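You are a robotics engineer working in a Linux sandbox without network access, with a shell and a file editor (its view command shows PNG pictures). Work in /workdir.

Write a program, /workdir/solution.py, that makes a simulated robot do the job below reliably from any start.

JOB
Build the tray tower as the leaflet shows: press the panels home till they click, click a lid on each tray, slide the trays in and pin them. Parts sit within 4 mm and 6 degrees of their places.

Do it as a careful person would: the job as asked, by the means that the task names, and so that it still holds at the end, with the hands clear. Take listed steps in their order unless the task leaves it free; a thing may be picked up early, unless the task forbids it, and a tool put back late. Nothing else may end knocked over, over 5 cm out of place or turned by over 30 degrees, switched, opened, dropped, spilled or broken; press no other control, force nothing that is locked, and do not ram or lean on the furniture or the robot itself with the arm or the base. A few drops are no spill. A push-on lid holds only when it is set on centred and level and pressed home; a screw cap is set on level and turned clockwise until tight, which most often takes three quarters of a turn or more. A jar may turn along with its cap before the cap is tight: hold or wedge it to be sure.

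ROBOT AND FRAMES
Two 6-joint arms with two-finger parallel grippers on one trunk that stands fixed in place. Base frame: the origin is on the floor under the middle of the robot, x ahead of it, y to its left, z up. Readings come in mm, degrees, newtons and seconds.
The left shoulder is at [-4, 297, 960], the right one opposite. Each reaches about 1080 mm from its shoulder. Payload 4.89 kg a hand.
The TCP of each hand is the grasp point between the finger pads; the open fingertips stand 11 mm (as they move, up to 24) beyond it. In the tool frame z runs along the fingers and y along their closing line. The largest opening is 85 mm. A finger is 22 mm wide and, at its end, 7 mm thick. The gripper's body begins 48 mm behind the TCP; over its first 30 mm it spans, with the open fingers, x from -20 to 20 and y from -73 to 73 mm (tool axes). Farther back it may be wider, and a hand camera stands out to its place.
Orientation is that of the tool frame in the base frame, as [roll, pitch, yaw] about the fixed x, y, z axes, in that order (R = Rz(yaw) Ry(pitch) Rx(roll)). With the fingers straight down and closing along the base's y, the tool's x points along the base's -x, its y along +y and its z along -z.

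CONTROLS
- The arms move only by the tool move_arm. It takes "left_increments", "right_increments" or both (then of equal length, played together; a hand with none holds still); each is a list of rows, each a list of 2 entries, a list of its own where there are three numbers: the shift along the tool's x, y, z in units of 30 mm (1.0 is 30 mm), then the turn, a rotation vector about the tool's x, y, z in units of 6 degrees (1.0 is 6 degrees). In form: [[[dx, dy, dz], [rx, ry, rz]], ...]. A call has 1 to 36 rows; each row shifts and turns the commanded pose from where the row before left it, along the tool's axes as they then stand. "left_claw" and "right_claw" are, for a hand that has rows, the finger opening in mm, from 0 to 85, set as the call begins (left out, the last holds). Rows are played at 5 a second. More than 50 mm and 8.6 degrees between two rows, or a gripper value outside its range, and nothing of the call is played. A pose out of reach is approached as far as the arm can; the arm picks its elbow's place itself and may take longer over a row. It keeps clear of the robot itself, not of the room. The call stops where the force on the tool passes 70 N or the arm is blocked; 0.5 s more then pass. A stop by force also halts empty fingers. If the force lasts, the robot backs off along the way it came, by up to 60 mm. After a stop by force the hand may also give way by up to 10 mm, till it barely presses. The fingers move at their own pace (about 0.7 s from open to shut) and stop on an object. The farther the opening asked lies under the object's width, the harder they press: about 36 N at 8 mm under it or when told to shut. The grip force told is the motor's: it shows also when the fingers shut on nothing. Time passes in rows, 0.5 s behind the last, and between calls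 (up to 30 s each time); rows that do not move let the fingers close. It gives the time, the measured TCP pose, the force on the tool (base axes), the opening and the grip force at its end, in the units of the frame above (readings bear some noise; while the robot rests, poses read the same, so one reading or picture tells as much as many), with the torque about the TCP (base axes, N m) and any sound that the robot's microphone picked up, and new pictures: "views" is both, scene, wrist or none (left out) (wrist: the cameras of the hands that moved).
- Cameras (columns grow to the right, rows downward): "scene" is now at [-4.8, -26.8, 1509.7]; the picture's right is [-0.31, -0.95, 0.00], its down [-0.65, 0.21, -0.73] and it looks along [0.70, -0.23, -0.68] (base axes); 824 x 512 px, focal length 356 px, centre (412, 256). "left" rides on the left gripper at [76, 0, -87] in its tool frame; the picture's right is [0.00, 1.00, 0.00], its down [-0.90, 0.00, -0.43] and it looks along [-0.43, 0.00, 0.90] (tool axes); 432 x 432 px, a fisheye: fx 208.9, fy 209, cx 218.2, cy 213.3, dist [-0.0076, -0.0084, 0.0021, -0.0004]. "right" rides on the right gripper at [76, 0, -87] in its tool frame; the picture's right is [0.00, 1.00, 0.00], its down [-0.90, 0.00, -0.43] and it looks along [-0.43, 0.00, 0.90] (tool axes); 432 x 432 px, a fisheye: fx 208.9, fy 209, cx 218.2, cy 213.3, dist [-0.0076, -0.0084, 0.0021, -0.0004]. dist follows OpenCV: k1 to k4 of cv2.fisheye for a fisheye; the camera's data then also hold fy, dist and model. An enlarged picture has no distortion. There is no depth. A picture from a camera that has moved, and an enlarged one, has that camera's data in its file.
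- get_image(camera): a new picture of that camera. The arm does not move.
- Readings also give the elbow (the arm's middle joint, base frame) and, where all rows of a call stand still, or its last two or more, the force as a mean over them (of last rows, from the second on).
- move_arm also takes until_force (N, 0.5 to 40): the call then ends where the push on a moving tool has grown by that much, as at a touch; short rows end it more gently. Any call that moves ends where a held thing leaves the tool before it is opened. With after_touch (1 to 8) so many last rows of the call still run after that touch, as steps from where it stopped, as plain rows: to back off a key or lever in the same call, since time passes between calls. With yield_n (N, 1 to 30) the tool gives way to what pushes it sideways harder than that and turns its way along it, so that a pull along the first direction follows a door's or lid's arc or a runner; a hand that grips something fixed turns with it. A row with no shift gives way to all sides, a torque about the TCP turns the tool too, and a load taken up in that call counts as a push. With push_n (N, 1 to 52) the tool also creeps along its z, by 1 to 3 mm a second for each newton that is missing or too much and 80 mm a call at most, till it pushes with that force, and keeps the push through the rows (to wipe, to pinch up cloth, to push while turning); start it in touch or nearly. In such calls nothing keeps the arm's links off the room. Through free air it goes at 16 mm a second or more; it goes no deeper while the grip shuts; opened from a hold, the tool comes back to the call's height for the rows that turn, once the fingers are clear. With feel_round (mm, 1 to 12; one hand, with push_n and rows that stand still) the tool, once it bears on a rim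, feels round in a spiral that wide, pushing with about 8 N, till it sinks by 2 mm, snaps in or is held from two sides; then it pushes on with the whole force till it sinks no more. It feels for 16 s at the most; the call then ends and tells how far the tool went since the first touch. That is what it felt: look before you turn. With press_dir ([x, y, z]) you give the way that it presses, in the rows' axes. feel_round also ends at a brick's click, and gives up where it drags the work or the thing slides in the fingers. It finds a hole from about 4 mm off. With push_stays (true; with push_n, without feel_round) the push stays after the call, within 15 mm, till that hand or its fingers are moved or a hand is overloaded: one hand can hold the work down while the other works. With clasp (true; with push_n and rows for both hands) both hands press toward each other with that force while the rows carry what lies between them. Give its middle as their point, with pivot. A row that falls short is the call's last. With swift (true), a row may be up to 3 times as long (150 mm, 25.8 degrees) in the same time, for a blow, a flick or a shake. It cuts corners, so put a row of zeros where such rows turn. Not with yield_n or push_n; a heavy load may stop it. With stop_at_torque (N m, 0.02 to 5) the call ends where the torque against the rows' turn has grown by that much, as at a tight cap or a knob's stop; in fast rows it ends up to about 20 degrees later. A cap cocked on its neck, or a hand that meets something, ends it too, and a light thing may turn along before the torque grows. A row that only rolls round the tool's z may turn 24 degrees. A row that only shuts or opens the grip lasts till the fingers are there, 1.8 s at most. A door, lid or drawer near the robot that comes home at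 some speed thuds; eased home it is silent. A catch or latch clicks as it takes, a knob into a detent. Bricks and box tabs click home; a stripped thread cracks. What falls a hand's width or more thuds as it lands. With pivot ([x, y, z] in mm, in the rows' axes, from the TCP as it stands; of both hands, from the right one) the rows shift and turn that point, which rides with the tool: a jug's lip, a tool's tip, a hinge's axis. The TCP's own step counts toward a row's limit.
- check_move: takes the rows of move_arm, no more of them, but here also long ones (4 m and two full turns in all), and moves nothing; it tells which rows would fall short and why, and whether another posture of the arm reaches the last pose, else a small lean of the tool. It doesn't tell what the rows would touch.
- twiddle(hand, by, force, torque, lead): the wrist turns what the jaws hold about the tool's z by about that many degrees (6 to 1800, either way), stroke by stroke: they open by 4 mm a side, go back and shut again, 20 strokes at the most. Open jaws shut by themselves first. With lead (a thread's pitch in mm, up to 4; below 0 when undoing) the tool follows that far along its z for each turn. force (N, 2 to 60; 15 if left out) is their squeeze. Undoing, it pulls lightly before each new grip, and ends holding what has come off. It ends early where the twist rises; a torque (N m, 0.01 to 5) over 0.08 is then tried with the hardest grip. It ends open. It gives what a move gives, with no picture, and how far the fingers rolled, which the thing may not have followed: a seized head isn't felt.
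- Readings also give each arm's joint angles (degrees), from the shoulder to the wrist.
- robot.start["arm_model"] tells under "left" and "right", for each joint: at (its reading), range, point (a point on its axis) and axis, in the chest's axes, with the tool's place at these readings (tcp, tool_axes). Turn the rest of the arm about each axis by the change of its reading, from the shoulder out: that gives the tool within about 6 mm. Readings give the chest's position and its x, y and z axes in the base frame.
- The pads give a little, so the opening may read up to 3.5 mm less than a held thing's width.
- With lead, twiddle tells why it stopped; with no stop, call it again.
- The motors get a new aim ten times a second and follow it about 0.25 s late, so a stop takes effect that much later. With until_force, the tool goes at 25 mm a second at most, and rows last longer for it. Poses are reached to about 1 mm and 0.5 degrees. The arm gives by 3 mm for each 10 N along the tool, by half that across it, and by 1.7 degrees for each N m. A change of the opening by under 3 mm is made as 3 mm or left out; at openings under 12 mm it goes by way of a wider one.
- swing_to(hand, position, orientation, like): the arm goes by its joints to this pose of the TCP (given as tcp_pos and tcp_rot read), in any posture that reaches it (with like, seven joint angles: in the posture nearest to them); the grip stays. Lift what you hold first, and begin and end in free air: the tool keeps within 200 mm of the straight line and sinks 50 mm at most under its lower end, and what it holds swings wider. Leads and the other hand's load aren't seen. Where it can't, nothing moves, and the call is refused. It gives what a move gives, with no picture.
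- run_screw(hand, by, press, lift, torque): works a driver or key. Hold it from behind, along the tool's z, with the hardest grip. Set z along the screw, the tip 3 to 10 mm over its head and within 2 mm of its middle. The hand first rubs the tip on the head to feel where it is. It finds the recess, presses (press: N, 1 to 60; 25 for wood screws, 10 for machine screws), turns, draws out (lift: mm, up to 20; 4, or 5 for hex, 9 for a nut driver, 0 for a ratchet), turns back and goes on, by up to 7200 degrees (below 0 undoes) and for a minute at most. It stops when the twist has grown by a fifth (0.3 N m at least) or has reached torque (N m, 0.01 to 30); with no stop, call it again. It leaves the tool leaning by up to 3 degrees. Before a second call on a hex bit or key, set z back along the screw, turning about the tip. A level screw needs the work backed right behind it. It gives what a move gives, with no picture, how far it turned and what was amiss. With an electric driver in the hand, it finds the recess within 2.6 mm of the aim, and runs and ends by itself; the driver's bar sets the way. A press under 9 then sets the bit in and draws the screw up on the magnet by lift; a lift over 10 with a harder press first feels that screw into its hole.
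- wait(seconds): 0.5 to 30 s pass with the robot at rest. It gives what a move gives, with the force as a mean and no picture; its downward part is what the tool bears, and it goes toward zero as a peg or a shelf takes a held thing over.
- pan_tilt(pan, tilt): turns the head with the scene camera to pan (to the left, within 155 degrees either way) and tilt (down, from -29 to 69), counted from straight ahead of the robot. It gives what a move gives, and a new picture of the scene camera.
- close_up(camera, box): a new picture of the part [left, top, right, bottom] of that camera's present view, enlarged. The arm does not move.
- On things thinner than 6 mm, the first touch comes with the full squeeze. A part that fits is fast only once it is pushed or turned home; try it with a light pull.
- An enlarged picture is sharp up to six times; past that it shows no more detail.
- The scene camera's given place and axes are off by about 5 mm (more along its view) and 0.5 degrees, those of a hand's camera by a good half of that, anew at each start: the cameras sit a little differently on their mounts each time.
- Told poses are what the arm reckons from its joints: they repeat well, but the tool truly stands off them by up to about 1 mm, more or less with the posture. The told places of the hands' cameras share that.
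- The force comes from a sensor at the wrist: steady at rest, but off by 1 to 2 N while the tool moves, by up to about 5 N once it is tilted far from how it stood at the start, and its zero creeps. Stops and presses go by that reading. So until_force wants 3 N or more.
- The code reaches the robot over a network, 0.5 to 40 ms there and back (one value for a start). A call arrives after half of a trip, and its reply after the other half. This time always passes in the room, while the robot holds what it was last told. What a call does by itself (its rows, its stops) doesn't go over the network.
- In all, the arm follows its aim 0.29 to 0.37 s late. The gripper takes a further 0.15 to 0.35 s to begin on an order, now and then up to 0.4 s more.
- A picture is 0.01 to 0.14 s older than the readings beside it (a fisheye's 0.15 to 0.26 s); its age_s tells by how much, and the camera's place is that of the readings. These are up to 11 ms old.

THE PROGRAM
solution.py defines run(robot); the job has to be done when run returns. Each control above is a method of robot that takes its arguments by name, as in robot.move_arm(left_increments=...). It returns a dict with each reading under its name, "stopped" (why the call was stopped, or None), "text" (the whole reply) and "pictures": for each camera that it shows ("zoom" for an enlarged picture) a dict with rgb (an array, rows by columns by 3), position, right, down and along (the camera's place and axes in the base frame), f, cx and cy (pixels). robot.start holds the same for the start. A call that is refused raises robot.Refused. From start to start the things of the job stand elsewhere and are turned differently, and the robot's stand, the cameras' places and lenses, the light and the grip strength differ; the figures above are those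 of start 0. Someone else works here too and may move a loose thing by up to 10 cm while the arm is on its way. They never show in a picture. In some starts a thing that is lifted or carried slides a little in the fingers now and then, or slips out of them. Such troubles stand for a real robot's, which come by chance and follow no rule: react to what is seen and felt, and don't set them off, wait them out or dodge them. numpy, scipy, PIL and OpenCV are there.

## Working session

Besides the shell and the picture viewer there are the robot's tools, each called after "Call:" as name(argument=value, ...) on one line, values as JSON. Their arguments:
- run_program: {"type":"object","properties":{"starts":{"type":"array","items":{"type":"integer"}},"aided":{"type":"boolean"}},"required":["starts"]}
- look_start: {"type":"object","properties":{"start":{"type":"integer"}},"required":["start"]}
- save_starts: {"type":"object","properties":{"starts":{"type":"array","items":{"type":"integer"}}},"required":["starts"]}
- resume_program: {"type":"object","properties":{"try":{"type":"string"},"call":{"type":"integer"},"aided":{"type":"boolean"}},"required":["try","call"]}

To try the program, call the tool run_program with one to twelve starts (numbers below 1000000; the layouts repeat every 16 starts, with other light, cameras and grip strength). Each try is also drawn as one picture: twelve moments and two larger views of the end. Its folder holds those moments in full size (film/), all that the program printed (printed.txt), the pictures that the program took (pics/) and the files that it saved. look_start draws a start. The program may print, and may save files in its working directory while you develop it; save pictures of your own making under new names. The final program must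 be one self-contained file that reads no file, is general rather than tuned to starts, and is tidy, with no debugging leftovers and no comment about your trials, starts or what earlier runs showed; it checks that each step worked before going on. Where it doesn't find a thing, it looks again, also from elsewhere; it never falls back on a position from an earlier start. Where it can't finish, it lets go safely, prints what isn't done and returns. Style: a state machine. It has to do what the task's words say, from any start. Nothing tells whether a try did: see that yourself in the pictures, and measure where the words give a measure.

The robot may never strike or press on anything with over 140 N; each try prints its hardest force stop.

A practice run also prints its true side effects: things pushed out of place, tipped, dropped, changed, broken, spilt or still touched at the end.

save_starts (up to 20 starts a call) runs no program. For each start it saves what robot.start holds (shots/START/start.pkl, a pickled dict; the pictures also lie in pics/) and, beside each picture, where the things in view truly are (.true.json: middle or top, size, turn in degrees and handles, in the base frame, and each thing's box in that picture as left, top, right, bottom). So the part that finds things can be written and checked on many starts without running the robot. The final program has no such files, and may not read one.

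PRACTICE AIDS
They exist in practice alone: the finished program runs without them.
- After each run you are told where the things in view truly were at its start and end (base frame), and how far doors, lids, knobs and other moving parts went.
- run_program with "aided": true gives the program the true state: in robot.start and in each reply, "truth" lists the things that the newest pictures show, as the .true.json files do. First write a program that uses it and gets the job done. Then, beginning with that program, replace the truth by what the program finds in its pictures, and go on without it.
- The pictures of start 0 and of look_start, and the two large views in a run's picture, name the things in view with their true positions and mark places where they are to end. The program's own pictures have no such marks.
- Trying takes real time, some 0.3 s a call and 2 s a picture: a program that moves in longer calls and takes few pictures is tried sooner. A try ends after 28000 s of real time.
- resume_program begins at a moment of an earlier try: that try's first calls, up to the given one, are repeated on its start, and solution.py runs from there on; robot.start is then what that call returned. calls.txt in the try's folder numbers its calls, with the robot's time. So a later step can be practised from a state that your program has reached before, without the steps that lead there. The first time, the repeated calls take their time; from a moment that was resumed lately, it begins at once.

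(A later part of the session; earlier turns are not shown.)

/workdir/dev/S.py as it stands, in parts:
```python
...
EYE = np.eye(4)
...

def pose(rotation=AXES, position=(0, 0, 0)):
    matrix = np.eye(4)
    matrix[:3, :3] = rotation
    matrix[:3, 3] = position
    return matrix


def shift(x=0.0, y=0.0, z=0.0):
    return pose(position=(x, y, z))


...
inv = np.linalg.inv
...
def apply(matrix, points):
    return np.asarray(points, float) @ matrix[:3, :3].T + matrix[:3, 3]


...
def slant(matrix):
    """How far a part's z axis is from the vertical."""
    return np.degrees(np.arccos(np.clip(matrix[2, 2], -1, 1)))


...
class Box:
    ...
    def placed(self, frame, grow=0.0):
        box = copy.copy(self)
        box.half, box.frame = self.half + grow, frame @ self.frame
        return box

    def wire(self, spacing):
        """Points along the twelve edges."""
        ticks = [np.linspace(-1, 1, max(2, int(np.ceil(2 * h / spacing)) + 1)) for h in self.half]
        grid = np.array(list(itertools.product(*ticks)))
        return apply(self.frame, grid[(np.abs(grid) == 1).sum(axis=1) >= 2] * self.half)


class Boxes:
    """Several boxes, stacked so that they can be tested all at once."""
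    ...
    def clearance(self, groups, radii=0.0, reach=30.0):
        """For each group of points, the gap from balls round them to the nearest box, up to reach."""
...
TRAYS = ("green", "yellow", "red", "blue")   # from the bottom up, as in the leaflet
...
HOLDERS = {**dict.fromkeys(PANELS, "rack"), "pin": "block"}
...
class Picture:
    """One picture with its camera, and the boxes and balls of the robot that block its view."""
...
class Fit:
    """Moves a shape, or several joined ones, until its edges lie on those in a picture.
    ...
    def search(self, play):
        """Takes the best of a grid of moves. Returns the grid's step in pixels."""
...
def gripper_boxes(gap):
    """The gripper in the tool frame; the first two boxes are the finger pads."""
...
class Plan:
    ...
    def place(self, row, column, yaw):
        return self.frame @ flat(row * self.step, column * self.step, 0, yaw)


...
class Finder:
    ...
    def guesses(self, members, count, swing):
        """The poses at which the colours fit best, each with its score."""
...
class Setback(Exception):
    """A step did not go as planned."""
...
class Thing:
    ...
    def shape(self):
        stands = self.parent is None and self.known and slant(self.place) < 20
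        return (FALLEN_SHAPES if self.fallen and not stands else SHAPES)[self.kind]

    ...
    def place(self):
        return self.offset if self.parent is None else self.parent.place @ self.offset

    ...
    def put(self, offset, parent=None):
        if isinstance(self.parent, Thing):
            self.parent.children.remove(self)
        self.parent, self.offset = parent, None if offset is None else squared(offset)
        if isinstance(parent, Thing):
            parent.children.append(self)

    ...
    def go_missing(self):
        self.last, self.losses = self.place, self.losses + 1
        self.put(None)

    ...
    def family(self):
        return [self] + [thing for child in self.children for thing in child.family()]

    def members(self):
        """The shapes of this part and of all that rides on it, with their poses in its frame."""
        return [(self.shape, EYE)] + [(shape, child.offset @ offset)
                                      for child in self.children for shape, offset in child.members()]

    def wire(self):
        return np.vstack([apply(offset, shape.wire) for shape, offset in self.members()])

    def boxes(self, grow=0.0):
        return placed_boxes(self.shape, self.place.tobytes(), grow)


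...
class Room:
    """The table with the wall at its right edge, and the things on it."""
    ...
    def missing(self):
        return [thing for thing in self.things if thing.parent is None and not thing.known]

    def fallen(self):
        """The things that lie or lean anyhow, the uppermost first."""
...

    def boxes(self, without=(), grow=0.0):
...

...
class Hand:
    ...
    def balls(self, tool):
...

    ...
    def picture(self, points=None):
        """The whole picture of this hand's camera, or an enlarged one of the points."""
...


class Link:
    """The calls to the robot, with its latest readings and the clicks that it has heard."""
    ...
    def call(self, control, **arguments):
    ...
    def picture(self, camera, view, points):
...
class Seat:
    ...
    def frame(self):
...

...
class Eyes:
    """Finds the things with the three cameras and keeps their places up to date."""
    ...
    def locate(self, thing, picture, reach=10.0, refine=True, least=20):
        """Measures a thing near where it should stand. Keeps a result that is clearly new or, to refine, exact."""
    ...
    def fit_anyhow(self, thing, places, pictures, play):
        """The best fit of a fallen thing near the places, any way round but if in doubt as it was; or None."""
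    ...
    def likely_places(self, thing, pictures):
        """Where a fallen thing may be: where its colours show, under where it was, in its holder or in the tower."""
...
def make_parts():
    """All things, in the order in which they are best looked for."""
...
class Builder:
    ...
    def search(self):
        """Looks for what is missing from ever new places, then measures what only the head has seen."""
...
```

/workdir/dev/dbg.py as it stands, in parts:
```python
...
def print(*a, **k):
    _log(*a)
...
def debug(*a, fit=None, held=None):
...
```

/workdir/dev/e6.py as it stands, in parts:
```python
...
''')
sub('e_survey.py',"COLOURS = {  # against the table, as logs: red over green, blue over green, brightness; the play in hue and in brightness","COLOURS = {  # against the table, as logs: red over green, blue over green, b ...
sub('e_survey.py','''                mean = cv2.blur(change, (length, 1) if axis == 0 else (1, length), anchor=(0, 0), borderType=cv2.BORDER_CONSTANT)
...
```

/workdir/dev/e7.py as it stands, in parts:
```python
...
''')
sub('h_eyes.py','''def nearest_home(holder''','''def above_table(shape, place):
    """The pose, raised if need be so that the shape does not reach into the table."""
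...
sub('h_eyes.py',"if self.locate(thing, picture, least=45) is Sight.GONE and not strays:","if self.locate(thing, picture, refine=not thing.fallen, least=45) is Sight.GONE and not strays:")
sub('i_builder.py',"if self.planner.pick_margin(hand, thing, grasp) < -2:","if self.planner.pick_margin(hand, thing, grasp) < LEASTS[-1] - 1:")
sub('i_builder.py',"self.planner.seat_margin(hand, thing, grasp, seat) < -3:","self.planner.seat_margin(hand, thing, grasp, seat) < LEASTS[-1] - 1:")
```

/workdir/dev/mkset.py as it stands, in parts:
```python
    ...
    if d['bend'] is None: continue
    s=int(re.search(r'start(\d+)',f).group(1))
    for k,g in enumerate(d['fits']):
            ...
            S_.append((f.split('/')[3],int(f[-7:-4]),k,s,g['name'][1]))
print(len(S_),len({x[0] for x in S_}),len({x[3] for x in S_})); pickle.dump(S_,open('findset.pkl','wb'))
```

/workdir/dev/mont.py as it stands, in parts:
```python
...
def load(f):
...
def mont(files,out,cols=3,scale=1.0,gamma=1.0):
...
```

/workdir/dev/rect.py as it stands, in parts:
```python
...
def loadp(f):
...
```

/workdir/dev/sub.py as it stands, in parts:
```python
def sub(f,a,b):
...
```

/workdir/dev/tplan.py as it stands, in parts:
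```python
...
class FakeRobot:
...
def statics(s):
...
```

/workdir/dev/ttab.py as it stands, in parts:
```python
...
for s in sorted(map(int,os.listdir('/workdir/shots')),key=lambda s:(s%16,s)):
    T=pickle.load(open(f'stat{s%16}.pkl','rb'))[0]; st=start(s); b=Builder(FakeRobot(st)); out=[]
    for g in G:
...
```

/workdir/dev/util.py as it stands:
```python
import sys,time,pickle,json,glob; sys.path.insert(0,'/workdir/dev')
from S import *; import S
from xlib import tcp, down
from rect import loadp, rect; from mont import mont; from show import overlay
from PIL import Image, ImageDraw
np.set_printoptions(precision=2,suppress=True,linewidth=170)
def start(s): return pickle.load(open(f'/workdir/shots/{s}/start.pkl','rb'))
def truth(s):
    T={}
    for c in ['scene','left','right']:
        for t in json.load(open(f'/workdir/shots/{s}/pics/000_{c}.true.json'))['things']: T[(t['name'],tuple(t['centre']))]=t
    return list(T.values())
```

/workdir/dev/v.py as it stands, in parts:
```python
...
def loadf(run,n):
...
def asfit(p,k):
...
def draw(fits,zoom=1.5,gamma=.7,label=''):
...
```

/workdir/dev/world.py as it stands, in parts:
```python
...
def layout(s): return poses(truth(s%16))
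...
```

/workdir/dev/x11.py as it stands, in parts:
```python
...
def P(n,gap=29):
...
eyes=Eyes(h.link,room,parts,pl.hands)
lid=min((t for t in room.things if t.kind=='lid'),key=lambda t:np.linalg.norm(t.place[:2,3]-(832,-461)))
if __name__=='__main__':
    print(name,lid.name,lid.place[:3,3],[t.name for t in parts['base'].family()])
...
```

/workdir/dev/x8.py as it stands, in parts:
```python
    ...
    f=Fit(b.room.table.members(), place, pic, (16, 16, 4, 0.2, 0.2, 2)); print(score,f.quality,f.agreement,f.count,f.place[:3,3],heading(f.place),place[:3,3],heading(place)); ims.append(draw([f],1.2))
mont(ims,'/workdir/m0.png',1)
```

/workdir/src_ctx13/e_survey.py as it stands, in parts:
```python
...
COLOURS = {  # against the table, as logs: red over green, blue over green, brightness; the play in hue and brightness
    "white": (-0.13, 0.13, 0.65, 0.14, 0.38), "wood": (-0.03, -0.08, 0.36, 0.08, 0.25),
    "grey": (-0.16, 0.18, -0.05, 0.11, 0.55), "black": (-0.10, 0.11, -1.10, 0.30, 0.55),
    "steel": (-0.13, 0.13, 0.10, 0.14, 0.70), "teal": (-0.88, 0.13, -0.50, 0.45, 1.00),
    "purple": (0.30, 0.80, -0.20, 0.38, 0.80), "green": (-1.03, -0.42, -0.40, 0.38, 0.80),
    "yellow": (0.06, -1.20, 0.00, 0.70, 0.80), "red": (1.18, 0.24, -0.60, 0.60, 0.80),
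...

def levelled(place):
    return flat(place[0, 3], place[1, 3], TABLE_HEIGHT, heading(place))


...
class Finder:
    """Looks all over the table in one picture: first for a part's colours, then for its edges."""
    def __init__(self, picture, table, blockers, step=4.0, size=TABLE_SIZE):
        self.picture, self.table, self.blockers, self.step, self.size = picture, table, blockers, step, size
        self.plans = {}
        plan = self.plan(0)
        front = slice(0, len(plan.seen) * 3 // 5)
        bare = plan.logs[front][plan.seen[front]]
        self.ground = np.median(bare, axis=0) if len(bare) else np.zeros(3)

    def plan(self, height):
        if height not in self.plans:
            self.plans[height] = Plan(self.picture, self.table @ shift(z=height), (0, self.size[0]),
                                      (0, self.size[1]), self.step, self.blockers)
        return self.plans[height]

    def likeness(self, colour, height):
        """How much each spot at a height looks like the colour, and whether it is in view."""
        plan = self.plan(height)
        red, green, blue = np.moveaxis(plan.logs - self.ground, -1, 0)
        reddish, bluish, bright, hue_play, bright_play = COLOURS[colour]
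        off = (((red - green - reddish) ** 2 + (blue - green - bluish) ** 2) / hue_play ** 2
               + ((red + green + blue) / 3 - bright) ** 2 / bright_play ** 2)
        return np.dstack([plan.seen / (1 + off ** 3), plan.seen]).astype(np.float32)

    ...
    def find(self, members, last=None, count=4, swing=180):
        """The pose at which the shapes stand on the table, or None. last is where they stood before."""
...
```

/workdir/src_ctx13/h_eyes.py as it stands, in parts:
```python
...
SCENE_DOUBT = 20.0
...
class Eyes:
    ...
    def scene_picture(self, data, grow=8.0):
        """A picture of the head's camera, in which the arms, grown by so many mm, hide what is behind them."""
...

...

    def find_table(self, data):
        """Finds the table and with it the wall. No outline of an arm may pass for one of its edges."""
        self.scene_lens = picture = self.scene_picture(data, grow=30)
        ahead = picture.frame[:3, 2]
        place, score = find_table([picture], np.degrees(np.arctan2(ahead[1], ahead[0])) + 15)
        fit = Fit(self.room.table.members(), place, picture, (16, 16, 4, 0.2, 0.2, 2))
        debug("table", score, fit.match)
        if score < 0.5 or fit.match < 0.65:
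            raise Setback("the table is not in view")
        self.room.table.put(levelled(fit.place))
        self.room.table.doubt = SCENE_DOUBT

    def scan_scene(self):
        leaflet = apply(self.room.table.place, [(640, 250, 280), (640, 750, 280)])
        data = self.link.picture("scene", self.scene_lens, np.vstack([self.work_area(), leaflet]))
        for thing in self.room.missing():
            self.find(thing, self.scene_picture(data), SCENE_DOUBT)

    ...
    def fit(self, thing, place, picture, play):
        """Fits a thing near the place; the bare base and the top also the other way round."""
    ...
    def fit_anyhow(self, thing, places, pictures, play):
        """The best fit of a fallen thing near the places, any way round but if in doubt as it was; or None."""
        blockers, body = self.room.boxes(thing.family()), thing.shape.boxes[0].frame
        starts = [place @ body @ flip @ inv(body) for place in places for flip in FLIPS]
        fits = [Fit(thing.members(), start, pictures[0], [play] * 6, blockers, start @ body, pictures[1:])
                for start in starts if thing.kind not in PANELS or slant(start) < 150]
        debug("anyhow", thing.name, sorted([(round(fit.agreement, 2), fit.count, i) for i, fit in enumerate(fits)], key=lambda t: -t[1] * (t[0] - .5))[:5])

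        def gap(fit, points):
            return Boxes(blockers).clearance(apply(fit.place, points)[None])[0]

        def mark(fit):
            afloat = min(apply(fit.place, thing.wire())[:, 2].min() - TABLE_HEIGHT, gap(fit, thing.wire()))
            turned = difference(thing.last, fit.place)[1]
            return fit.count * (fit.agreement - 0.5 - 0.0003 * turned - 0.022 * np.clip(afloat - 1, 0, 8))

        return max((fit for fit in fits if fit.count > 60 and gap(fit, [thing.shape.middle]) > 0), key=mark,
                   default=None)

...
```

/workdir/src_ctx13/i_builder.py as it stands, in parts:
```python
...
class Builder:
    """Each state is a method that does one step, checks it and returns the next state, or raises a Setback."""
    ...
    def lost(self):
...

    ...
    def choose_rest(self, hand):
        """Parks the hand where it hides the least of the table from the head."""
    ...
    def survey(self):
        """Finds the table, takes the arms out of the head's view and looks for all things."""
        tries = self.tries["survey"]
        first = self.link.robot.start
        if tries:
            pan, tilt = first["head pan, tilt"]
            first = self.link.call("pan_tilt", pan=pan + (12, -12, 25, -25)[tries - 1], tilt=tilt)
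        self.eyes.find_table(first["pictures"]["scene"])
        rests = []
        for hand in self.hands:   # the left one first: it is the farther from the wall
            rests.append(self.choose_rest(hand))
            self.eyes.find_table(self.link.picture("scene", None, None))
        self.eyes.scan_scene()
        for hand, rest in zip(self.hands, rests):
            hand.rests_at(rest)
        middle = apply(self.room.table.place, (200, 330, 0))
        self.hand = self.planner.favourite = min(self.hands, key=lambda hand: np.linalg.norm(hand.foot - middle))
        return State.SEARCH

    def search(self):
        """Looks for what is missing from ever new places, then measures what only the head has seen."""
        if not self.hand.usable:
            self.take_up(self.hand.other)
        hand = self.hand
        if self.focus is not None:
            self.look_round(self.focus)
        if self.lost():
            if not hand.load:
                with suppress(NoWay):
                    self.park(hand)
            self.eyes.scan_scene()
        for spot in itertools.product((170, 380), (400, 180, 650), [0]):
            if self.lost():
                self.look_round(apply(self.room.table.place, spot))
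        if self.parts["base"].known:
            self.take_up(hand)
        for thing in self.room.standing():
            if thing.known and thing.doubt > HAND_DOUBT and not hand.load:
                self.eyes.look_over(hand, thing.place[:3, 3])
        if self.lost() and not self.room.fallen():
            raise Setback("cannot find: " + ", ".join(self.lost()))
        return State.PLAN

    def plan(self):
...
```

```bash
cd /workdir/dev && python3 - <<'E'
from sub import *
sub('e_survey.py','''        self.ground = np.median(bare, axis=0) if len(bare) else np.zeros(3)
''','''        self.ground = np.median(bare, axis=0) if len(bare) else np.zeros(3)
        reddish, bluish, bright = self.tones(plan)
        bare = (plan.seen & (np.hypot(reddish, bluish) < 0.06)).astype(np.float32)
        total, weight = (cv2.GaussianBlur(values, (0, 0), 24 / step) for values in (bare * bright, bare))
        self.shade = np.minimum(total / (weight + 0.02), 0)   # how much darker the bare table is round each spot

    def tones(self, plan):
        """Red over green, blue over green and brightness, as logs and against the table."""
        red, green, blue = np.moveaxis(plan.logs - self.ground, -1, 0).astype(np.float32)
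        return red - green, blue - green, (red + green + blue) / 3
''')
sub('e_survey.py','''        red, green, blue = np.moveaxis(plan.logs - self.ground, -1, 0)
        reddish, bluish, bright, hue_play, bright_play = COLOURS[colour]
        off = (((red - green - reddish) ** 2 + (blue - green - bluish) ** 2) / hue_play ** 2
               + ((red + green + blue) / 3 - bright) ** 2 / bright_play ** 2)
''','''        *tones, hue_play, bright_play = COLOURS[colour]
        reddish, bluish, bright = (seen - tone for seen, tone in zip(self.tones(plan), tones))
        bright = bright - np.clip(bright, SHADE * self.shade, 0)
        off = (reddish ** 2 + bluish ** 2) / hue_play ** 2 + bright ** 2 / bright_play ** 2
''')
sub('e_survey.py','''

def levelled(place):''','''SHADE = 1.2


def levelled(place):''')
E
cd .. && ./build.sh dev/dbg.py && cd dev && cat > tfind2.py <<'E'
from v import *
from multiprocessing import Pool
import random
SET=pickle.load(open('findset.pkl','rb')); random.seed(1); random.shuffle(SET)
def job(a):
    run,n,k,s,name=a; p=loadf(run,n); f=asfit(p,k); T=pickle.load(open(f'stat{s%16}.pkl','rb'))[0]
    t=Fit(f.members,f.place,p,(2,2,1,.1,.1,1),f.blockers)
    if t.match<.85 or t.silhouette<60: return None
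    bl=[b.placed(EYE,1) for b in f.blockers]; out=[]
    for sh in map(float,sys.argv[2:]):
        S.SHADE=sh; r=Finder(p,T,bl).find(f.members)
        out.append('none' if r is None else 'ok' if np.linalg.norm((r-f.place)[:2,3])<14 else 'WRONG')
    return a,out
if __name__=='__main__':
    with Pool(2) as P_: R=[r for r in P_.map(job,SET[:int(sys.argv[1])]) if r]
    for kind in ('lid','top','base','tray'):
        rs=[o for a,o in R if (a[4].split()[0] if a[4] not in TRAYS else 'tray')==kind]
        print(kind,[dict(Counter(o[i] for o in rs)) for i in range(len(sys.argv)-2)])
    print([(a,o) for a,o in R if 'WRONG' in o][:12])
E
python3 x11.py | tail -9 | cut -c1-170; time OMP_NUM_THREADS=1 python3 tfind2.py 900 0 1 1.4
```

```text
167 true m1.00 n108 clear 30 like [1. 1.] ['0.92 [ 802. -451.] m1.00 n108', '0.92 [ 802. -451.] m1.00 n108', '0.69 [ 802. -451.] m0.18 n108', '0.69 [ 802. -451.] m0.19 n1
176 true m1.00 n108 clear 30 like [0.99 1.  ] ['0.91 [ 802. -451.] m1.00 n108', '0.91 [ 802. -451.] m1.00 n108', '0.68 [ 806. -451.] m0.21 n108', '0.68 [ 806. -451.] m0.2
178 true m0.97 n102 clear 30 like [1. 1.] ['0.91 [ 802. -451.] m0.97 n102', '0.91 [ 802. -451.] m0.97 n102', '0.68 [ 802. -451.] m0.22 n97', '0.68 [ 802. -451.] m0.22 n97
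180 true m0.99 n108 clear 30 like [0.95 1.  ] ['0.85 [ 802. -451.] m0.99 n108', '0.85 [ 802. -451.] m0.99 n108', '0.63 [ 802. -451.] m0.99 n108', '0.63 [ 802. -451.] m0.9
183 true m1.00 n62 clear 30 like [0. 0.] ['0.40 [ 539. -771.] m0.07 n71', '0.40 [ 539. -771.] m0.07 n71', '0.38 [ 806. -451.] m1.00 n62', '0.38 [ 806. -451.] m1.00 n62']
192 true m0.97 n102 clear 30 like [0.99 1.  ] ['0.90 [ 802. -451.] m0.97 n102', '0.90 [ 802. -451.] m0.97 n102', '0.67 [ 802. -451.] m0.23 n102', '0.67 [ 802. -451.] m0.2
261 true m1.00 n100 clear 30 like [0.97 1.  ] ['0.79 [ 802. -451.] m1.00 n100', '0.79 [ 802. -451.] m1.00 n100', '0.74 [ 654. -255.] m0.39 n102', '0.74 [ 654. -255.] m0.4
263 true m1.00 n38 clear 30 like [0. 0.] ['0.74 [ 638. -219.] m0.61 n102', '0.74 [ 638. -219.] m0.62 n102', '0.74 [ 654. -263.] m0.64 n100', '0.74 [ 654. -263.] m0.65 n10
280 true m0.95 n51 clear 30 like [0. 0.] ['0.78 [ 786. -431.] m0.76 n55', '0.78 [ 786. -431.] m0.76 n55', '0.75 [ 798. -455.] m0.95 n51', '0.75 [ 798. -455.] m0.95 n51']
lid [{'ok': 237, 'WRONG': 3}, {'ok': 237, 'WRONG': 3}, {'ok': 237, 'WRONG': 3}]
top [{'ok': 47}, {'ok': 47}, {'ok': 47}]
base [{'ok': 60, 'none': 1, 'WRONG': 2}, {'ok': 60, 'none': 1, 'WRONG': 2}, {'ok': 60, 'none': 1, 'WRONG': 2}]
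tray [{'ok': 182, 'none': 1}, {'ok': 182, 'none': 1}, {'ok': 182, 'none': 1}]
[(('020_start21', 32, 5, 21, 'base'), ['WRONG', 'WRONG', 'WRONG']), (('028_start23', 49, 8, 23, 'lid 3'), ['WRONG', 'WRONG', 'WRONG']), (('022_start28', 31, 6, 28, 'lid 2'), ['WRONG', 'WRONG', 'WRONG']), (('031_start20', 42, 10, 20, 'lid 1'), ['WRONG', 'WRONG', 'WRONG']), (('020_start21', 243, 6, 21, 'base'), ['WRONG', 'WRONG', 'WRONG'])]
real	4m35.448s
user	8m56.539s
sys	0m0.823s
```

```bash
cd /workdir/dev && cat > x13.py <<'E'
from x11 import *
lid.go_missing(); p=P(176)
for sh in (0,.7,1,1.4):
    S.SHADE=sh; F=Finder(p,room.table.place,room.boxes(lid.family(),2)); print(sh,F.shade.min().round(2),[round(float(g[0]),2) for g in F.guesses(lid.members(),2,180)],F.find(lid.members()) is not None)
S.SHADE=1.2; ims=[]
for run,n,k,s,name in [('020_start21', 32, 5, 21, 'base'),('028_start23', 49, 8, 23, 'lid 3'),('022_start28', 31, 6, 28, 'lid 2'),('031_start20', 42, 10, 20, 'lid 1'),('020_start21', 243, 6, 21, 'base')]:
    p=v.loadf(run,n); f=v.asfit(p,k); T=pickle.load(open(f'stat{s%16}.pkl','rb'))[0]; bl=[b.placed(EYE,1) for b in f.blockers]
    r=Finder(p,T,bl).find(f.members); g=Fit(f.members,r,p,(2,2,2,.1,.1,1),bl); print(run,name,f.place[:2,3],r[:2,3],g.match,g.silhouette)
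    ims.append(v.draw([f,g],1.1,label=run+name))
mont(ims,'/workdir/m0.png',3)
E
python3 x13.py
```

```text
0 -0.76 [0.29, 0.29] False
0.7 -0.76 [0.8, 0.8] True
1 -0.76 [0.88, 0.88] True
1.4 -0.76 [0.92, 0.92] True
020_start21 base [ 794.98 -142.71] [ 815.26 -122.8 ] 0.8846240179573512 81
028_start23 lid 3 [ 907.72 -394.34] [ 610.81 -150.08] 1.0 102
022_start28 lid 2 [ 900.28 -256.92] [ 913.04 -358.01] 0.9736842105263157 102
031_start20 lid 1 [ 741.14 -313.14] [707.39 -71.88] 0.8831168831168831 77
020_start21 base [ 794.73 -143.79] [ 814.84 -123.94] 0.8769168979114941 82
```

View /workdir/m0.png

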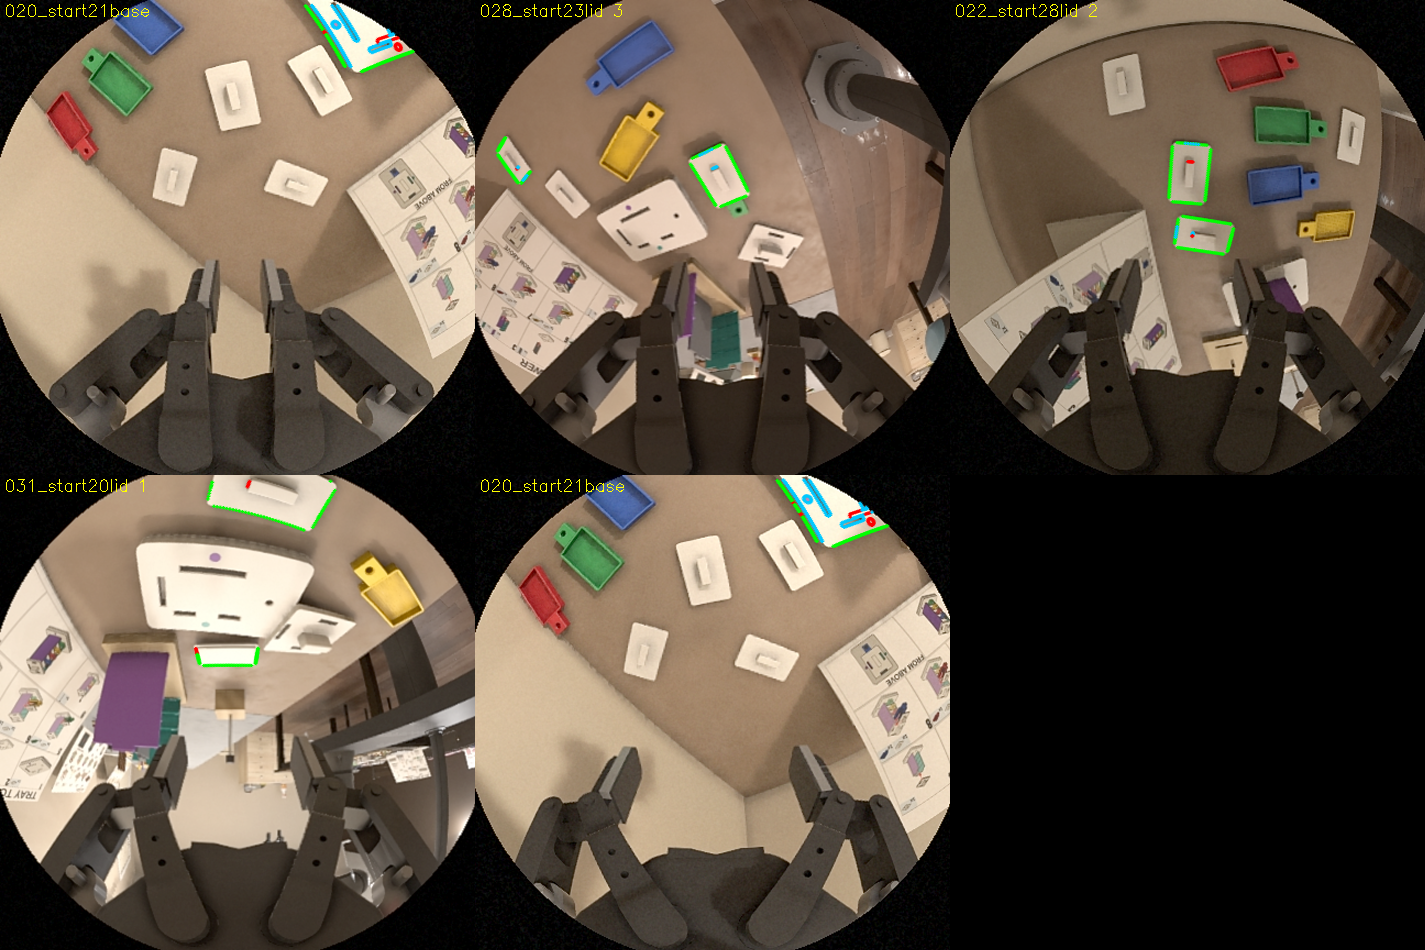

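```bash
cd /workdir/dev && cat > x14.py <<'E'
from x11 import *
def depth(f,bl,thing):
    g=Boxes(bl).clearance(apply(f.place,thing.wire())[:,None]); own=Boxes(b.placed(f.place@o) for s,o in thing.members() for b in s.boxes)
    return f'wire min {g.min():.1f} share<-1.5 {(g<-1.5).mean():.2f} reverse {own.clearance(np.vstack([b.wire(4) for b in bl])[None])[0]:.1f}'
if __name__=='__main__':
  eyes.locate(parts['base'],P(157))
  lid.go_missing(); lid.fallen=True; ims=[]
  for sh in (0,1.2):
    S.SHADE=sh; pics=[P(n) for n in (178,180,183)]; places=eyes.likely_places(lid,pics); print([p[:3,3].round() for p in places])
    f=eyes.fit_anyhow(lid,places,pics,7); bl=room.boxes([lid]); print('hunt',sh,f.agreement,f.count,f.place[:3,3],slant(f.place),depth(f,bl,lid))
    if not sh:
        pics=[P(n) for n in (185,187,190)]; f=eyes.fit_anyhow(lid,[f.place],pics,5); print('exam',f.agreement,f.count,f.place[:3,3],slant(f.place),depth(f,bl,lid))
        for p in pics: g=copy.copy(f); g.pictures=[p]; ims.append(v.draw([g],1))
  mont(ims,'/workdir/m0.png',3)
E
python3 x14.py
cat > x15.py <<'E'
from v import *
import re
for f in sorted(glob.glob('/workdir/runs/0[34]*/f*.pkl')):
    d=pickle.load(open(f,'rb'))
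    for k,g in enumerate(d['fits']):
        if g['name'][0]=='examine':
            run,n=f.split('/')[3],int(f[-7:-4]); p=loadf(run,n); t=asfit(p,k)
            ln=[l for l in open(f'/workdir/runs/{run}/log.txt') if l.rstrip().endswith(f'#{n}.{k}')]; ag=float(re.search(r'\(([0-9.]+)\)',ln[0]).group(1)) if ln else -1
            if ag<.65: continue
            w=np.vstack([apply(t.place@o,s.wire) for s,o in t.members]); gg=Boxes(t.blockers).clearance(w[:,None]); own=Boxes(b.placed(t.place@o) for s,o in t.members for b in s.boxes)
            rv=own.clearance(np.vstack([b.wire(4) for b in t.blockers])[None])[0]
            if gg.min()<-.8 or rv<-.8 or w[:,2].min()>770: print(run,n,g['name'][1],f'ag {ag:.2f} z {w[:,2].min()-740:.0f} slant {slant(t.place):.0f} min {gg.min():.1f} share {(gg<-1.5).mean():.2f} rev {rv:.1f}')
            else: print('.',end='')
E
python3 x15.py
```

```text
[array([ 765., -357.,  900.]), array([ 760., -341.,  894.]), array([ 743., -351.,  895.]), array([ 755., -334.,  892.]), array([ 832., -462.,  740.])]
hunt 0 0.8588235294117647 85 [ 739.12 -345.83  896.75] 178.01179261108922 wire min -3.9 share<-1.5 0.32 reverse -1.8
exam 1.0 66 [ 740.15 -348.86  896.86] 179.650698309179 wire min -3.4 share<-1.5 0.21 reverse -0.6
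[array([ 803., -450.,  738.]), array([ 803., -450.,  744.]), array([ 832., -462.,  740.])]
hunt 1.2 0.9732441471571907 299 [ 803.51 -450.15  738.3 ] 0.7985379784980592 wire min 20.5 share<-1.5 0.00 reverse 20.7
...........
```

View /workdir/m0.png

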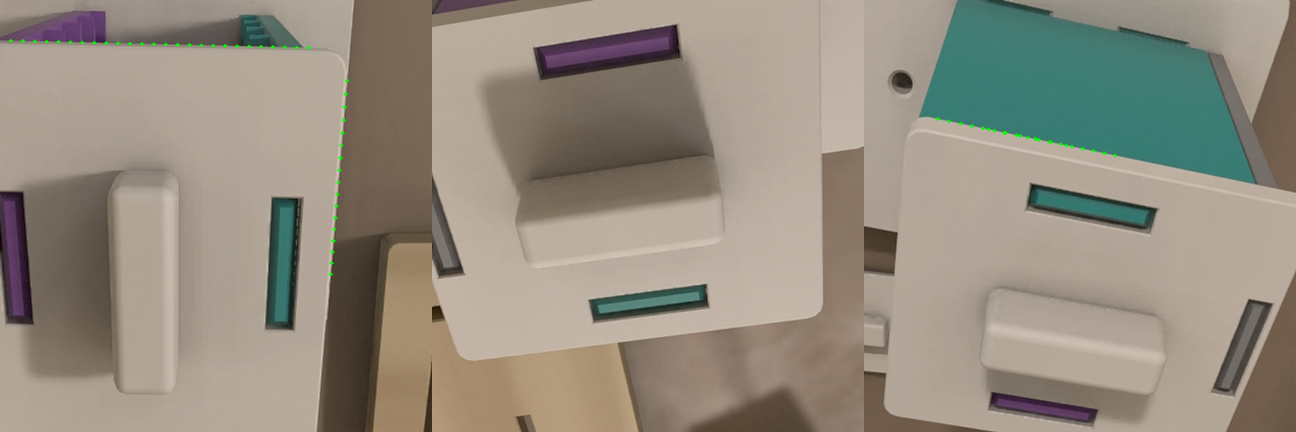

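```bash
cd /workdir/dev && python3 - <<'E'
from sub import *
sub('e_survey.py','SHADE = 1.2\n','')
sub('e_survey.py','np.clip(bright, SHADE * self.shade, 0)','np.clip(bright, 1.2 * self.shade, 0)')
sub('h_eyes.py','''        def gap(fit, points):
            return Boxes(blockers).clearance(apply(fit.place, points)[None])[0]

''','''        def gap(fit, points):
            return Boxes(blockers).clearance(apply(fit.place, points)[None])[0]

        def possible(fit):
            """A pose sunk into another part has only borrowed that one's edges. Panels and pin do go into the base."""
            sunk = plates.clearance(apply(fit.place, thing.wire())[:, None]) < -1.5
            return gap(fit, [thing.shape.middle]) > 0 and (thing.kind in HOLDERS or sunk.mean() < 0.05)

''')
sub('h_eyes.py','''        return max((fit for fit in fits if fit.count > 60 and gap(fit, [thing.shape.middle]) > 0), key=mark,
                   default=None)''','''        return max((fit for fit in fits if fit.count > 60 and possible(fit)), key=mark, default=None)''')
sub('h_eyes.py','''        starts = [place @ body @ flip''','''        plates = Boxes(self.room.boxes(thing.family() + [other for other in self.room.things
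                                                        if other.kind not in ("base", "top", "lid")]))
        starts = [place @ body @ flip''')
sub('i_builder.py','''        if self.lost() and not self.room.fallen():
            raise Setback("cannot find''','''        if self.lost() and not self.room.fallen():
            for thing in self.room.missing():   # the next search starts afresh
                thing.losses = min(thing.losses, 1)
            raise Setback("cannot find''')
E
cd .. && ./build.sh dev/dbg.py && cd dev && cat > x16.py <<'E'
from x14 import *
eyes.locate(parts['base'],P(157)); lid.go_missing(); lid.fallen=True
pics=[P(n) for n in (178,180,183)]; rng=np.random.default_rng(0); top=parts['top'].place; base=parts['base'].place
for host,z,ext in ((top,3,(15,5)),(base,13,(33,36))):
  for sx,sy in itertools.product((1,-1),repeat=2):
    pl_=[host@shift(sx*ext[0],sy*ext[1]+4.5*(host is top),z)]
    for ps,play in ((pics,7),([P(n) for n in (185,187,190)],5)):
        f=eyes.fit_anyhow(lid,pl_,ps,play); print(f and (round(f.agreement,2),f.count),end=' ')
    print()
E
python3 x16.py
cat > ttab2.py <<'E'
from v import *
exec(open('tplan.py').read().split("def statics")[0])
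import os
from multiprocessing import Pool
def job(s):
    T=pickle.load(open(f'stat{s%16}.pkl','rb'))[0]; st=start(s); b=Builder(FakeRobot(st)); out=[]
    sc=b.eyes.scene_picture(st['pictures']['scene'],30); ahead=sc.frame[:3,2]
    hp=[Picture(st['pictures'][h.name],EYE,[x.placed(h.place,4) for x in gripper_boxes(h.gap)[:-1]],h.other.balls(h.other.place)+(0,0,0,20)) for h in b.hands]
    for pics in ([sc],[sc]+hp):
        place,score=find_table(pics,np.degrees(np.arctan2(ahead[1],ahead[0]))+15)
        f=Fit(b.room.table.members(),place,sc,(16,16,4,.2,.2,2),more_pictures=pics[1:]); P=levelled(f.place)
        d=apply(inv(P)@T,[(-450,0,0),(0,0,0),(400,0,0)])[:,1]
        out.append((round(d[np.abs(d).argmax()]),round(float(score),2),round(float(f.match),2),f.count))
    return s,out
if __name__=='__main__':
    with Pool(2) as Q: R=Q.map(job,sorted(map(int,os.listdir('/workdir/shots')),key=lambda s:(s%16,s)))
    pickle.dump(R,open('/tmp/ttab2.pkl','wb'))
    for i in (0,1):
        print(i,len(R),'worst',max(abs(o[i][0]) for s,o in R),'least score',min(o[i][1] for s,o in R),'least match',sorted(o[i][2] for s,o in R)[:8])
    for s,o in R:
        if s%16 in (1,15) or max(abs(x[0]) for x in o)>20 or min(x[2] for x in o)<.75: print(s,s%16,o)
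E
echo
```

```text
None None 
None None 
None None 
None None 
None None 
None None 
None None 
None None 
```

Call:
save_starts(starts=[305,257,273,289,401,417,433,449,465,481,255,271,287,415,431,447,463,479])

```text
shots/305: start.pkl, pics/000_scene.true.json, pics/000_right.true.json, pics/000_left.true.json
shots/257: start.pkl, pics/000_scene.true.json, pics/000_right.true.json, pics/000_left.true.json
shots/273: start.pkl, pics/000_scene.true.json, pics/000_right.true.json, pics/000_left.true.json
shots/289: start.pkl, pics/000_scene.true.json, pics/000_right.true.json, pics/000_left.true.json
shots/401: start.pkl, pics/000_scene.true.json, pics/000_right.true.json, pics/000_left.true.json
shots/417: start.pkl, pics/000_scene.true.json, pics/000_right.true.json, pics/000_left.true.json
shots/433: start.pkl, pics/000_scene.true.json, pics/000_right.true.json, pics/000_left.true.json
shots/449: start.pkl, pics/000_scene.true.json, pics/000_right.true.json, pics/000_left.true.json
shots/465: start.pkl, pics/000_scene.true.json, pics/000_right.true.json, pics/000_left.true.json
shots/481: start.pkl, pics/000_scene.true.json, pics/000_right.true.json, pics/000_left.true.json
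shots/255: start.pkl, pics/000_scene.true.json, pics/000_right.true.json, pics/000_left.true.json
shots/271: start.pkl, pics/000_scene.true.json, pics/000_right.true.json, pics/000_left.true.json
shots/287: start.pkl, pics/000_scene.true.json, pics/000_right.true.json, pics/000_left.true.json
shots/415: start.pkl, pics/000_scene.true.json, pics/000_right.true.json, pics/000_left.true.json
shots/431: start.pkl, pics/000_scene.true.json, pics/000_right.true.json, pics/000_left.true.json
shots/447: start.pkl, pics/000_scene.true.json, pics/000_right.true.json, pics/000_left.true.json
shots/463: start.pkl, pics/000_scene.true.json, pics/000_right.true.json, pics/000_left.true.json
shots/479: start.pkl, pics/000_scene.true.json, pics/000_right.true.json, pics/000_left.true.json
```

```bash
cd /workdir/dev && time OMP_NUM_THREADS=1 python3 ttab2.py
```

```text
0 95 worst 558 least score 0.74 least match [0.31, 0.39, 0.41, 0.52, 0.8, 0.85, 0.86, 0.86]
1 95 worst 15 least score 1.26 least match [0.4, 0.44, 0.45, 0.49, 0.49, 0.5, 0.5, 0.52]
0 0 [(13, 1.32, 0.94, 230), (12, 1.81, 0.73, 560)]
128 0 [(-7, 1.25, 0.98, 219), (-5, 1.87, 0.7, 585)]
1 1 [(-16, 0.93, 0.95, 175), (3, 1.55, 0.57, 469)]
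81 1 [(19, 1.0, 0.91, 158), (11, 1.51, 0.57, 519)]
97 1 [(6, 0.96, 0.98, 169), (1, 1.87, 0.78, 451)]
113 1 [(5, 0.83, 0.98, 128), (6, 1.72, 0.9, 396)]
129 1 [(20, 0.84, 0.96, 146), (-4, 1.26, 0.52, 464)]
145 1 [(2, 0.84, 1.0, 125), (3, 1.79, 0.83, 407)]
161 1 [(-9, 0.97, 0.93, 171), (5, 1.83, 0.73, 451)]
177 1 [(6, 0.94, 0.95, 166), (8, 1.82, 0.8, 457)]
193 1 [(3, 0.85, 0.88, 166), (-2, 1.8, 0.79, 488)]
209 1 [(-26, 0.85, 0.86, 181), (-5, 1.55, 0.4, 455)]
225 1 [(-11, 1.15, 0.97, 177), (-4, 1.64, 0.76, 477)]
241 1 [(22, 0.8, 0.91, 144), (-5, 1.48, 0.65, 472)]
257 1 [(10, 0.88, 1.0, 139), (4, 1.68, 0.73, 429)]
273 1 [(-5, 0.91, 0.93, 156), (-3, 1.81, 0.74, 487)]
289 1 [(-8, 0.91, 0.98, 153), (3, 1.59, 0.8, 442)]
305 1 [(8, 0.75, 0.97, 103), (3, 1.53, 0.65, 388)]
401 1 [(239, 0.81, 0.41, 154), (-3, 1.73, 0.77, 430)]
417 1 [(558, 0.78, 0.39, 162), (-2, 1.35, 0.66, 418)]
433 1 [(-5, 0.78, 0.97, 133), (1, 1.63, 0.76, 483)]
449 1 [(240, 0.76, 0.52, 150), (-4, 1.65, 0.77, 433)]
465 1 [(-6, 0.81, 0.97, 113), (-1, 1.5, 0.61, 448)]
481 1 [(-13, 0.92, 0.95, 155), (3, 1.75, 0.81, 426)]
2 2 [(10, 1.4, 1.0, 217), (4, 1.85, 0.66, 535)]
98 2 [(1, 1.55, 1.0, 266), (1, 2.02, 0.67, 674)]
114 2 [(5, 1.26, 0.85, 202), (8, 1.65, 0.67, 586)]
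130 2 [(-8, 1.55, 1.0, 224), (-5, 1.68, 0.5, 633)]
99 3 [(4, 1.16, 1.0, 176), (6, 1.74, 0.67, 531)]
4 4 [(6, 1.48, 0.99, 229), (-6, 1.98, 0.65, 572)]
100 4 [(4, 1.01, 0.99, 214), (-6, 1.62, 0.64, 620)]
132 4 [(2, 1.51, 1.0, 235), (-5, 2.05, 0.65, 590)]
5 5 [(-12, 1.31, 0.97, 213), (-9, 1.76, 0.58, 542)]
101 5 [(9, 1.27, 0.95, 201), (6, 1.83, 0.68, 554)]
133 5 [(5, 1.29, 0.96, 211), (4, 1.63, 0.6, 576)]
102 6 [(-9, 1.57, 1.0, 249), (-3, 1.89, 0.61, 656)]
118 6 [(9, 1.16, 1.0, 209), (-8, 1.81, 0.6, 541)]
134 6 [(5, 1.33, 0.97, 220), (3, 1.85, 0.49, 589)]
103 7 [(-10, 1.13, 0.99, 220), (-6, 1.75, 0.7, 568)]
135 7 [(18, 1.35, 0.97, 230), (15, 1.69, 0.45, 633)]
8 8 [(4, 1.38, 0.97, 234), (8, 1.8, 0.7, 587)]
104 8 [(4, 1.15, 1.0, 228), (-3, 1.51, 0.44, 624)]
120 8 [(4, 1.23, 1.0, 212), (-3, 1.63, 0.53, 580)]
136 8 [(16, 1.29, 0.8, 203), (2, 1.79, 0.62, 606)]
9 9 [(-10, 1.14, 0.94, 226), (-5, 1.62, 0.5, 584)]
105 9 [(8, 1.19, 0.96, 228), (3, 1.9, 0.61, 639)]
137 9 [(-13, 1.14, 0.9, 214), (-15, 1.66, 0.65, 565)]
10 10 [(12, 1.52, 0.99, 239), (12, 1.81, 0.49, 605)]
106 10 [(3, 1.19, 0.97, 229), (2, 1.9, 0.74, 590)]
122 10 [(-13, 1.45, 0.93, 234), (-4, 1.87, 0.64, 596)]
138 10 [(-2, 1.39, 0.96, 224), (-2, 1.88, 0.67, 579)]
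123 11 [(5, 1.47, 0.96, 230), (-3, 1.88, 0.67, 559)]
139 11 [(-3, 1.25, 1.0, 223), (-4, 1.93, 0.68, 613)]
12 12 [(-15, 1.34, 0.99, 245), (-8, 1.61, 0.59, 547)]
108 12 [(7, 1.34, 0.99, 252), (6, 1.86, 0.73, 614)]
124 12 [(-10, 1.39, 0.99, 230), (-7, 1.79, 0.65, 632)]
13 13 [(3, 1.45, 1.0, 205), (3, 1.92, 0.74, 564)]
109 13 [(-9, 1.43, 1.0, 230), (6, 1.87, 0.59, 588)]
125 13 [(4, 1.53, 1.0, 235), (-6, 2.03, 0.68, 567)]
14 14 [(-2, 1.34, 1.0, 219), (-6, 1.98, 0.73, 595)]
110 14 [(5, 1.4, 1.0, 222), (2, 1.82, 0.69, 550)]
126 14 [(-7, 1.43, 0.97, 255), (-6, 1.89, 0.72, 698)]
15 15 [(-15, 1.0, 1.0, 173), (-10, 1.75, 0.67, 472)]
95 15 [(-3, 0.82, 1.0, 120), (-3, 1.63, 0.87, 365)]
111 15 [(0, 0.91, 0.97, 126), (-1, 1.49, 0.76, 363)]
127 15 [(-8, 0.89, 0.98, 129), (-4, 1.62, 0.73, 428)]
143 15 [(-5, 0.81, 1.0, 99), (5, 1.53, 0.73, 408)]
159 15 [(10, 0.79, 1.0, 120), (-3, 1.32, 0.74, 405)]
175 15 [(5, 0.89, 0.96, 163), (2, 1.75, 0.72, 471)]
191 15 [(10, 0.84, 0.97, 113), (4, 1.59, 0.65, 406)]
207 15 [(-2, 0.89, 0.86, 154), (-9, 1.66, 0.81, 426)]
223 15 [(3, 0.74, 1.0, 89), (-4, 1.66, 0.73, 408)]
239 15 [(-8, 0.94, 0.99, 143), (-2, 1.71, 0.7, 469)]
255 15 [(10, 0.82, 0.97, 132), (-6, 1.38, 0.75, 394)]
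271 15 [(-12, 0.95, 0.94, 162), (5, 1.66, 0.8, 486)]
287 15 [(-4, 1.19, 0.96, 157), (-9, 1.72, 0.82, 424)]
415 15 [(6, 0.79, 1.0, 110), (-7, 1.66, 0.77, 414)]
431 15 [(40, 0.85, 0.99, 133), (-4, 1.51, 0.59, 405)]
447 15 [(-10, 1.07, 0.97, 149), (-6, 1.67, 0.76, 426)]
463 15 [(525, 0.86, 0.31, 194), (3, 1.55, 0.78, 354)]
479 15 [(-9, 0.92, 1.0, 160), (-1, 1.61, 0.79, 457)]
real	3m0.361s
user	5m50.547s
sys	0m1.554s
```

```bash
cd /workdir/dev && python3 - <<'E'
from sub import *
s=open('/workdir/src/h_eyes.py').read(); a=s.index('    def find_table(self, data):'); b=s.index('    def scan_scene(self):')
s=s[:a]+'''    def find_table(self):
        """Finds the table and with it the wall, with all cameras at once: the arms may hide its edges from one."""
        self.scene_lens = scene = self.scene_picture(self.link.picture("scene", None, None), grow=30)
        views, ahead = [hand.picture() for hand in self.hands], scene.frame[:3, 2]
        place, score = find_table([scene] + views, np.degrees(np.arctan2(ahead[1], ahead[0])) + 15)
        debug("table", score)
        if score < 0.85:
            raise Setback("the table is not in view")
        fit = Fit(self.room.table.members(), place, scene, (16, 16, 4, 0.2, 0.2, 2), more_pictures=views)
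        self.room.table.put(levelled(fit.place))
        self.room.table.doubt = SCENE_DOUBT

'''+s[b:]
open('/workdir/src/h_eyes.py','w').write(s)
s=open('/workdir/src/i_builder.py').read(); a=s.index('        first = self.link.robot.start\n'); b=s.index('        self.eyes.scan_scene()\n        for hand, rest')
s=s[:a]+'''        if tries:
            pan, tilt = self.link.robot.start["head pan, tilt"]
            self.link.call("pan_tilt", pan=pan + (12, -12, 25, -25)[tries - 1], tilt=tilt)
        self.eyes.find_table()
        rests = [self.choose_rest(hand) for hand in self.hands]   # the left one first: it is the farther from the wall
'''+s[b:]
open('/workdir/src/i_builder.py','w').write(s)
E
cd .. && ./build.sh dev/dbg.py && grep -n "def survey" -A18 src/i_builder.py && cd dev && cat > ttab3.py <<'E'
from v import *
exec(open('tplan.py').read().split("def statics")[0])
import os
from multiprocessing import Pool
FakeRobot.get_image=lambda s,camera: dict(pictures=s.start['pictures'],text='')
def job(s):
    T=pickle.load(open(f'stat{s%16}.pkl','rb'))[0]; b=Builder(FakeRobot(start(s))); sc=[]; S.debug=lambda *a,**k: sc.append(a[1])
    try: b.eyes.find_table()
    except Setback: return s,999,999,sc[0]
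    D=inv(b.room.table.place)@T; d=apply(D,[(-450,0,0),(0,0,0),(400,0,0)])[:,1]; x=apply(D,[(0,0,0),(0,833,0)])[:,0]
    return s,round(d[np.abs(d).argmax()]),round(x[np.abs(x).argmax()]),round(float(sc[0]),2)
if __name__=='__main__':
    with Pool(2) as Q: R=Q.map(job,sorted(map(int,os.listdir('/workdir/shots'))))
    print(len(R)); print(sorted(R,key=lambda r:-abs(r[1]))[:6]); print(sorted(R,key=lambda r:-abs(r[2]))[:6]); print(sorted(R,key=lambda r:r[3])[:6])
E
time OMP_NUM_THREADS=1 python3 ttab3.py
```

```text
206:    def survey(self):
207-        """Finds the table, takes the arms out of the head's view and looks for all things."""
208-        tries = self.tries["survey"]
209-        if tries:
210-            pan, tilt = self.link.robot.start["head pan, tilt"]
211-            self.link.call("pan_tilt", pan=pan + (12, -12, 25, -25)[tries - 1], tilt=tilt)
212-        self.eyes.find_table()
213-        rests = [self.choose_rest(hand) for hand in self.hands]   # the left one first: it is the farther from the wall
214-        self.eyes.scan_scene()
215-        for hand, rest in zip(self.hands, rests):
216-            hand.rests_at(rest)
217-        middle = apply(self.room.table.place, (200, 330, 0))
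218-        self.hand = self.planner.favourite = min(self.hands, key=lambda hand: np.linalg.norm(hand.foot - middle))
219-        return State.SEARCH
220-
221-    def search(self):
222-        """Looks for what is missing from ever new places, then measures what only the head has seen."""
223-        if not self.hand.usable:
224-            self.take_up(self.hand.other)
95
[(137, -15, -7, 1.74), (96, -14, 6, 1.91), (112, -14, 8, 1.79), (0, 12, 8, 1.84), (10, 12, 6, 1.83), (133, 12, 11, 1.72)]
[(209, -5, 19, 1.58), (3, -11, 16, 1.8), (8, 7, 11, 1.88), (117, 2, 11, 2.13), (133, 12, 11, 1.72), (465, -1, 11, 1.52)]
[(129, -4, 9, 1.27), (159, -3, -5, 1.35), (417, -1, 4, 1.4), (255, -2, 5, 1.42), (111, 1, 10, 1.52), (241, -5, 4, 1.52)]
real	2m12.044s
user	4m16.288s
sys	0m1.208s
```

```bash
cd /workdir/dev && cat > tscan.py <<'E'
from tplan import *
from multiprocessing import Pool
import re
init=S.Finder.__init__
def job(run):
    s=int(re.search(r'start(\d+)',run).group(1)); zs=sorted(glob.glob(run+'/pics/0*_zoom.png'))
    if not zs: return None
    d=loadp(zs[0]); 
    if d['position'][2]<1400: return None
    L=layout(s); out=[]
    for on in (0,1):
        def ini(self,*a,**k): init(self,*a,**k); self.shade*=on
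        S.Finder.__init__=ini
        link=Link(FakeRobot(start(s%16))); parts=make_parts(); room=Room(list(parts.values())); room.table.put(statics(s%16)[0]); e=Eyes(link,room,parts,[]); bad=[]
        for t in room.missing():
            e.find(t,Picture(d),20)
            if not t.known: bad.append(t.name+'?')
            elif t.kind!='leaflet' and min(np.linalg.norm((v-t.place)[:2,3]) for k,v in L.items() if k.rstrip('0123')==t.kind)>32: bad.append(t.name+'!')
        out.append(bad)
    return s,out
if __name__=='__main__':
    with Pool(2) as Q: R=[r for r in Q.map(job,sorted(glob.glob('/workdir/runs/03[45]_*')+glob.glob('/workdir/runs/047_*')+glob.glob('/workdir/runs/024_*'))) if r]
    print(len(R),[sum(len(o[i]) for s,o in R) for i in (0,1)]); print([r for r in R if r[1][0] or r[1][1]])
E
time OMP_NUM_THREADS=1 timeout 570 python3 tscan.py
```

```text
29 [5, 4]
[(58, [['leaflet?'], ['leaflet?']]), (74, [['leaflet?'], ['leaflet?']]), (81, [['rack?', 'block?', 'top?'], ['rack?', 'block?']])]
real	3m10.215s
user	6m2.784s
sys	0m0.780s
```

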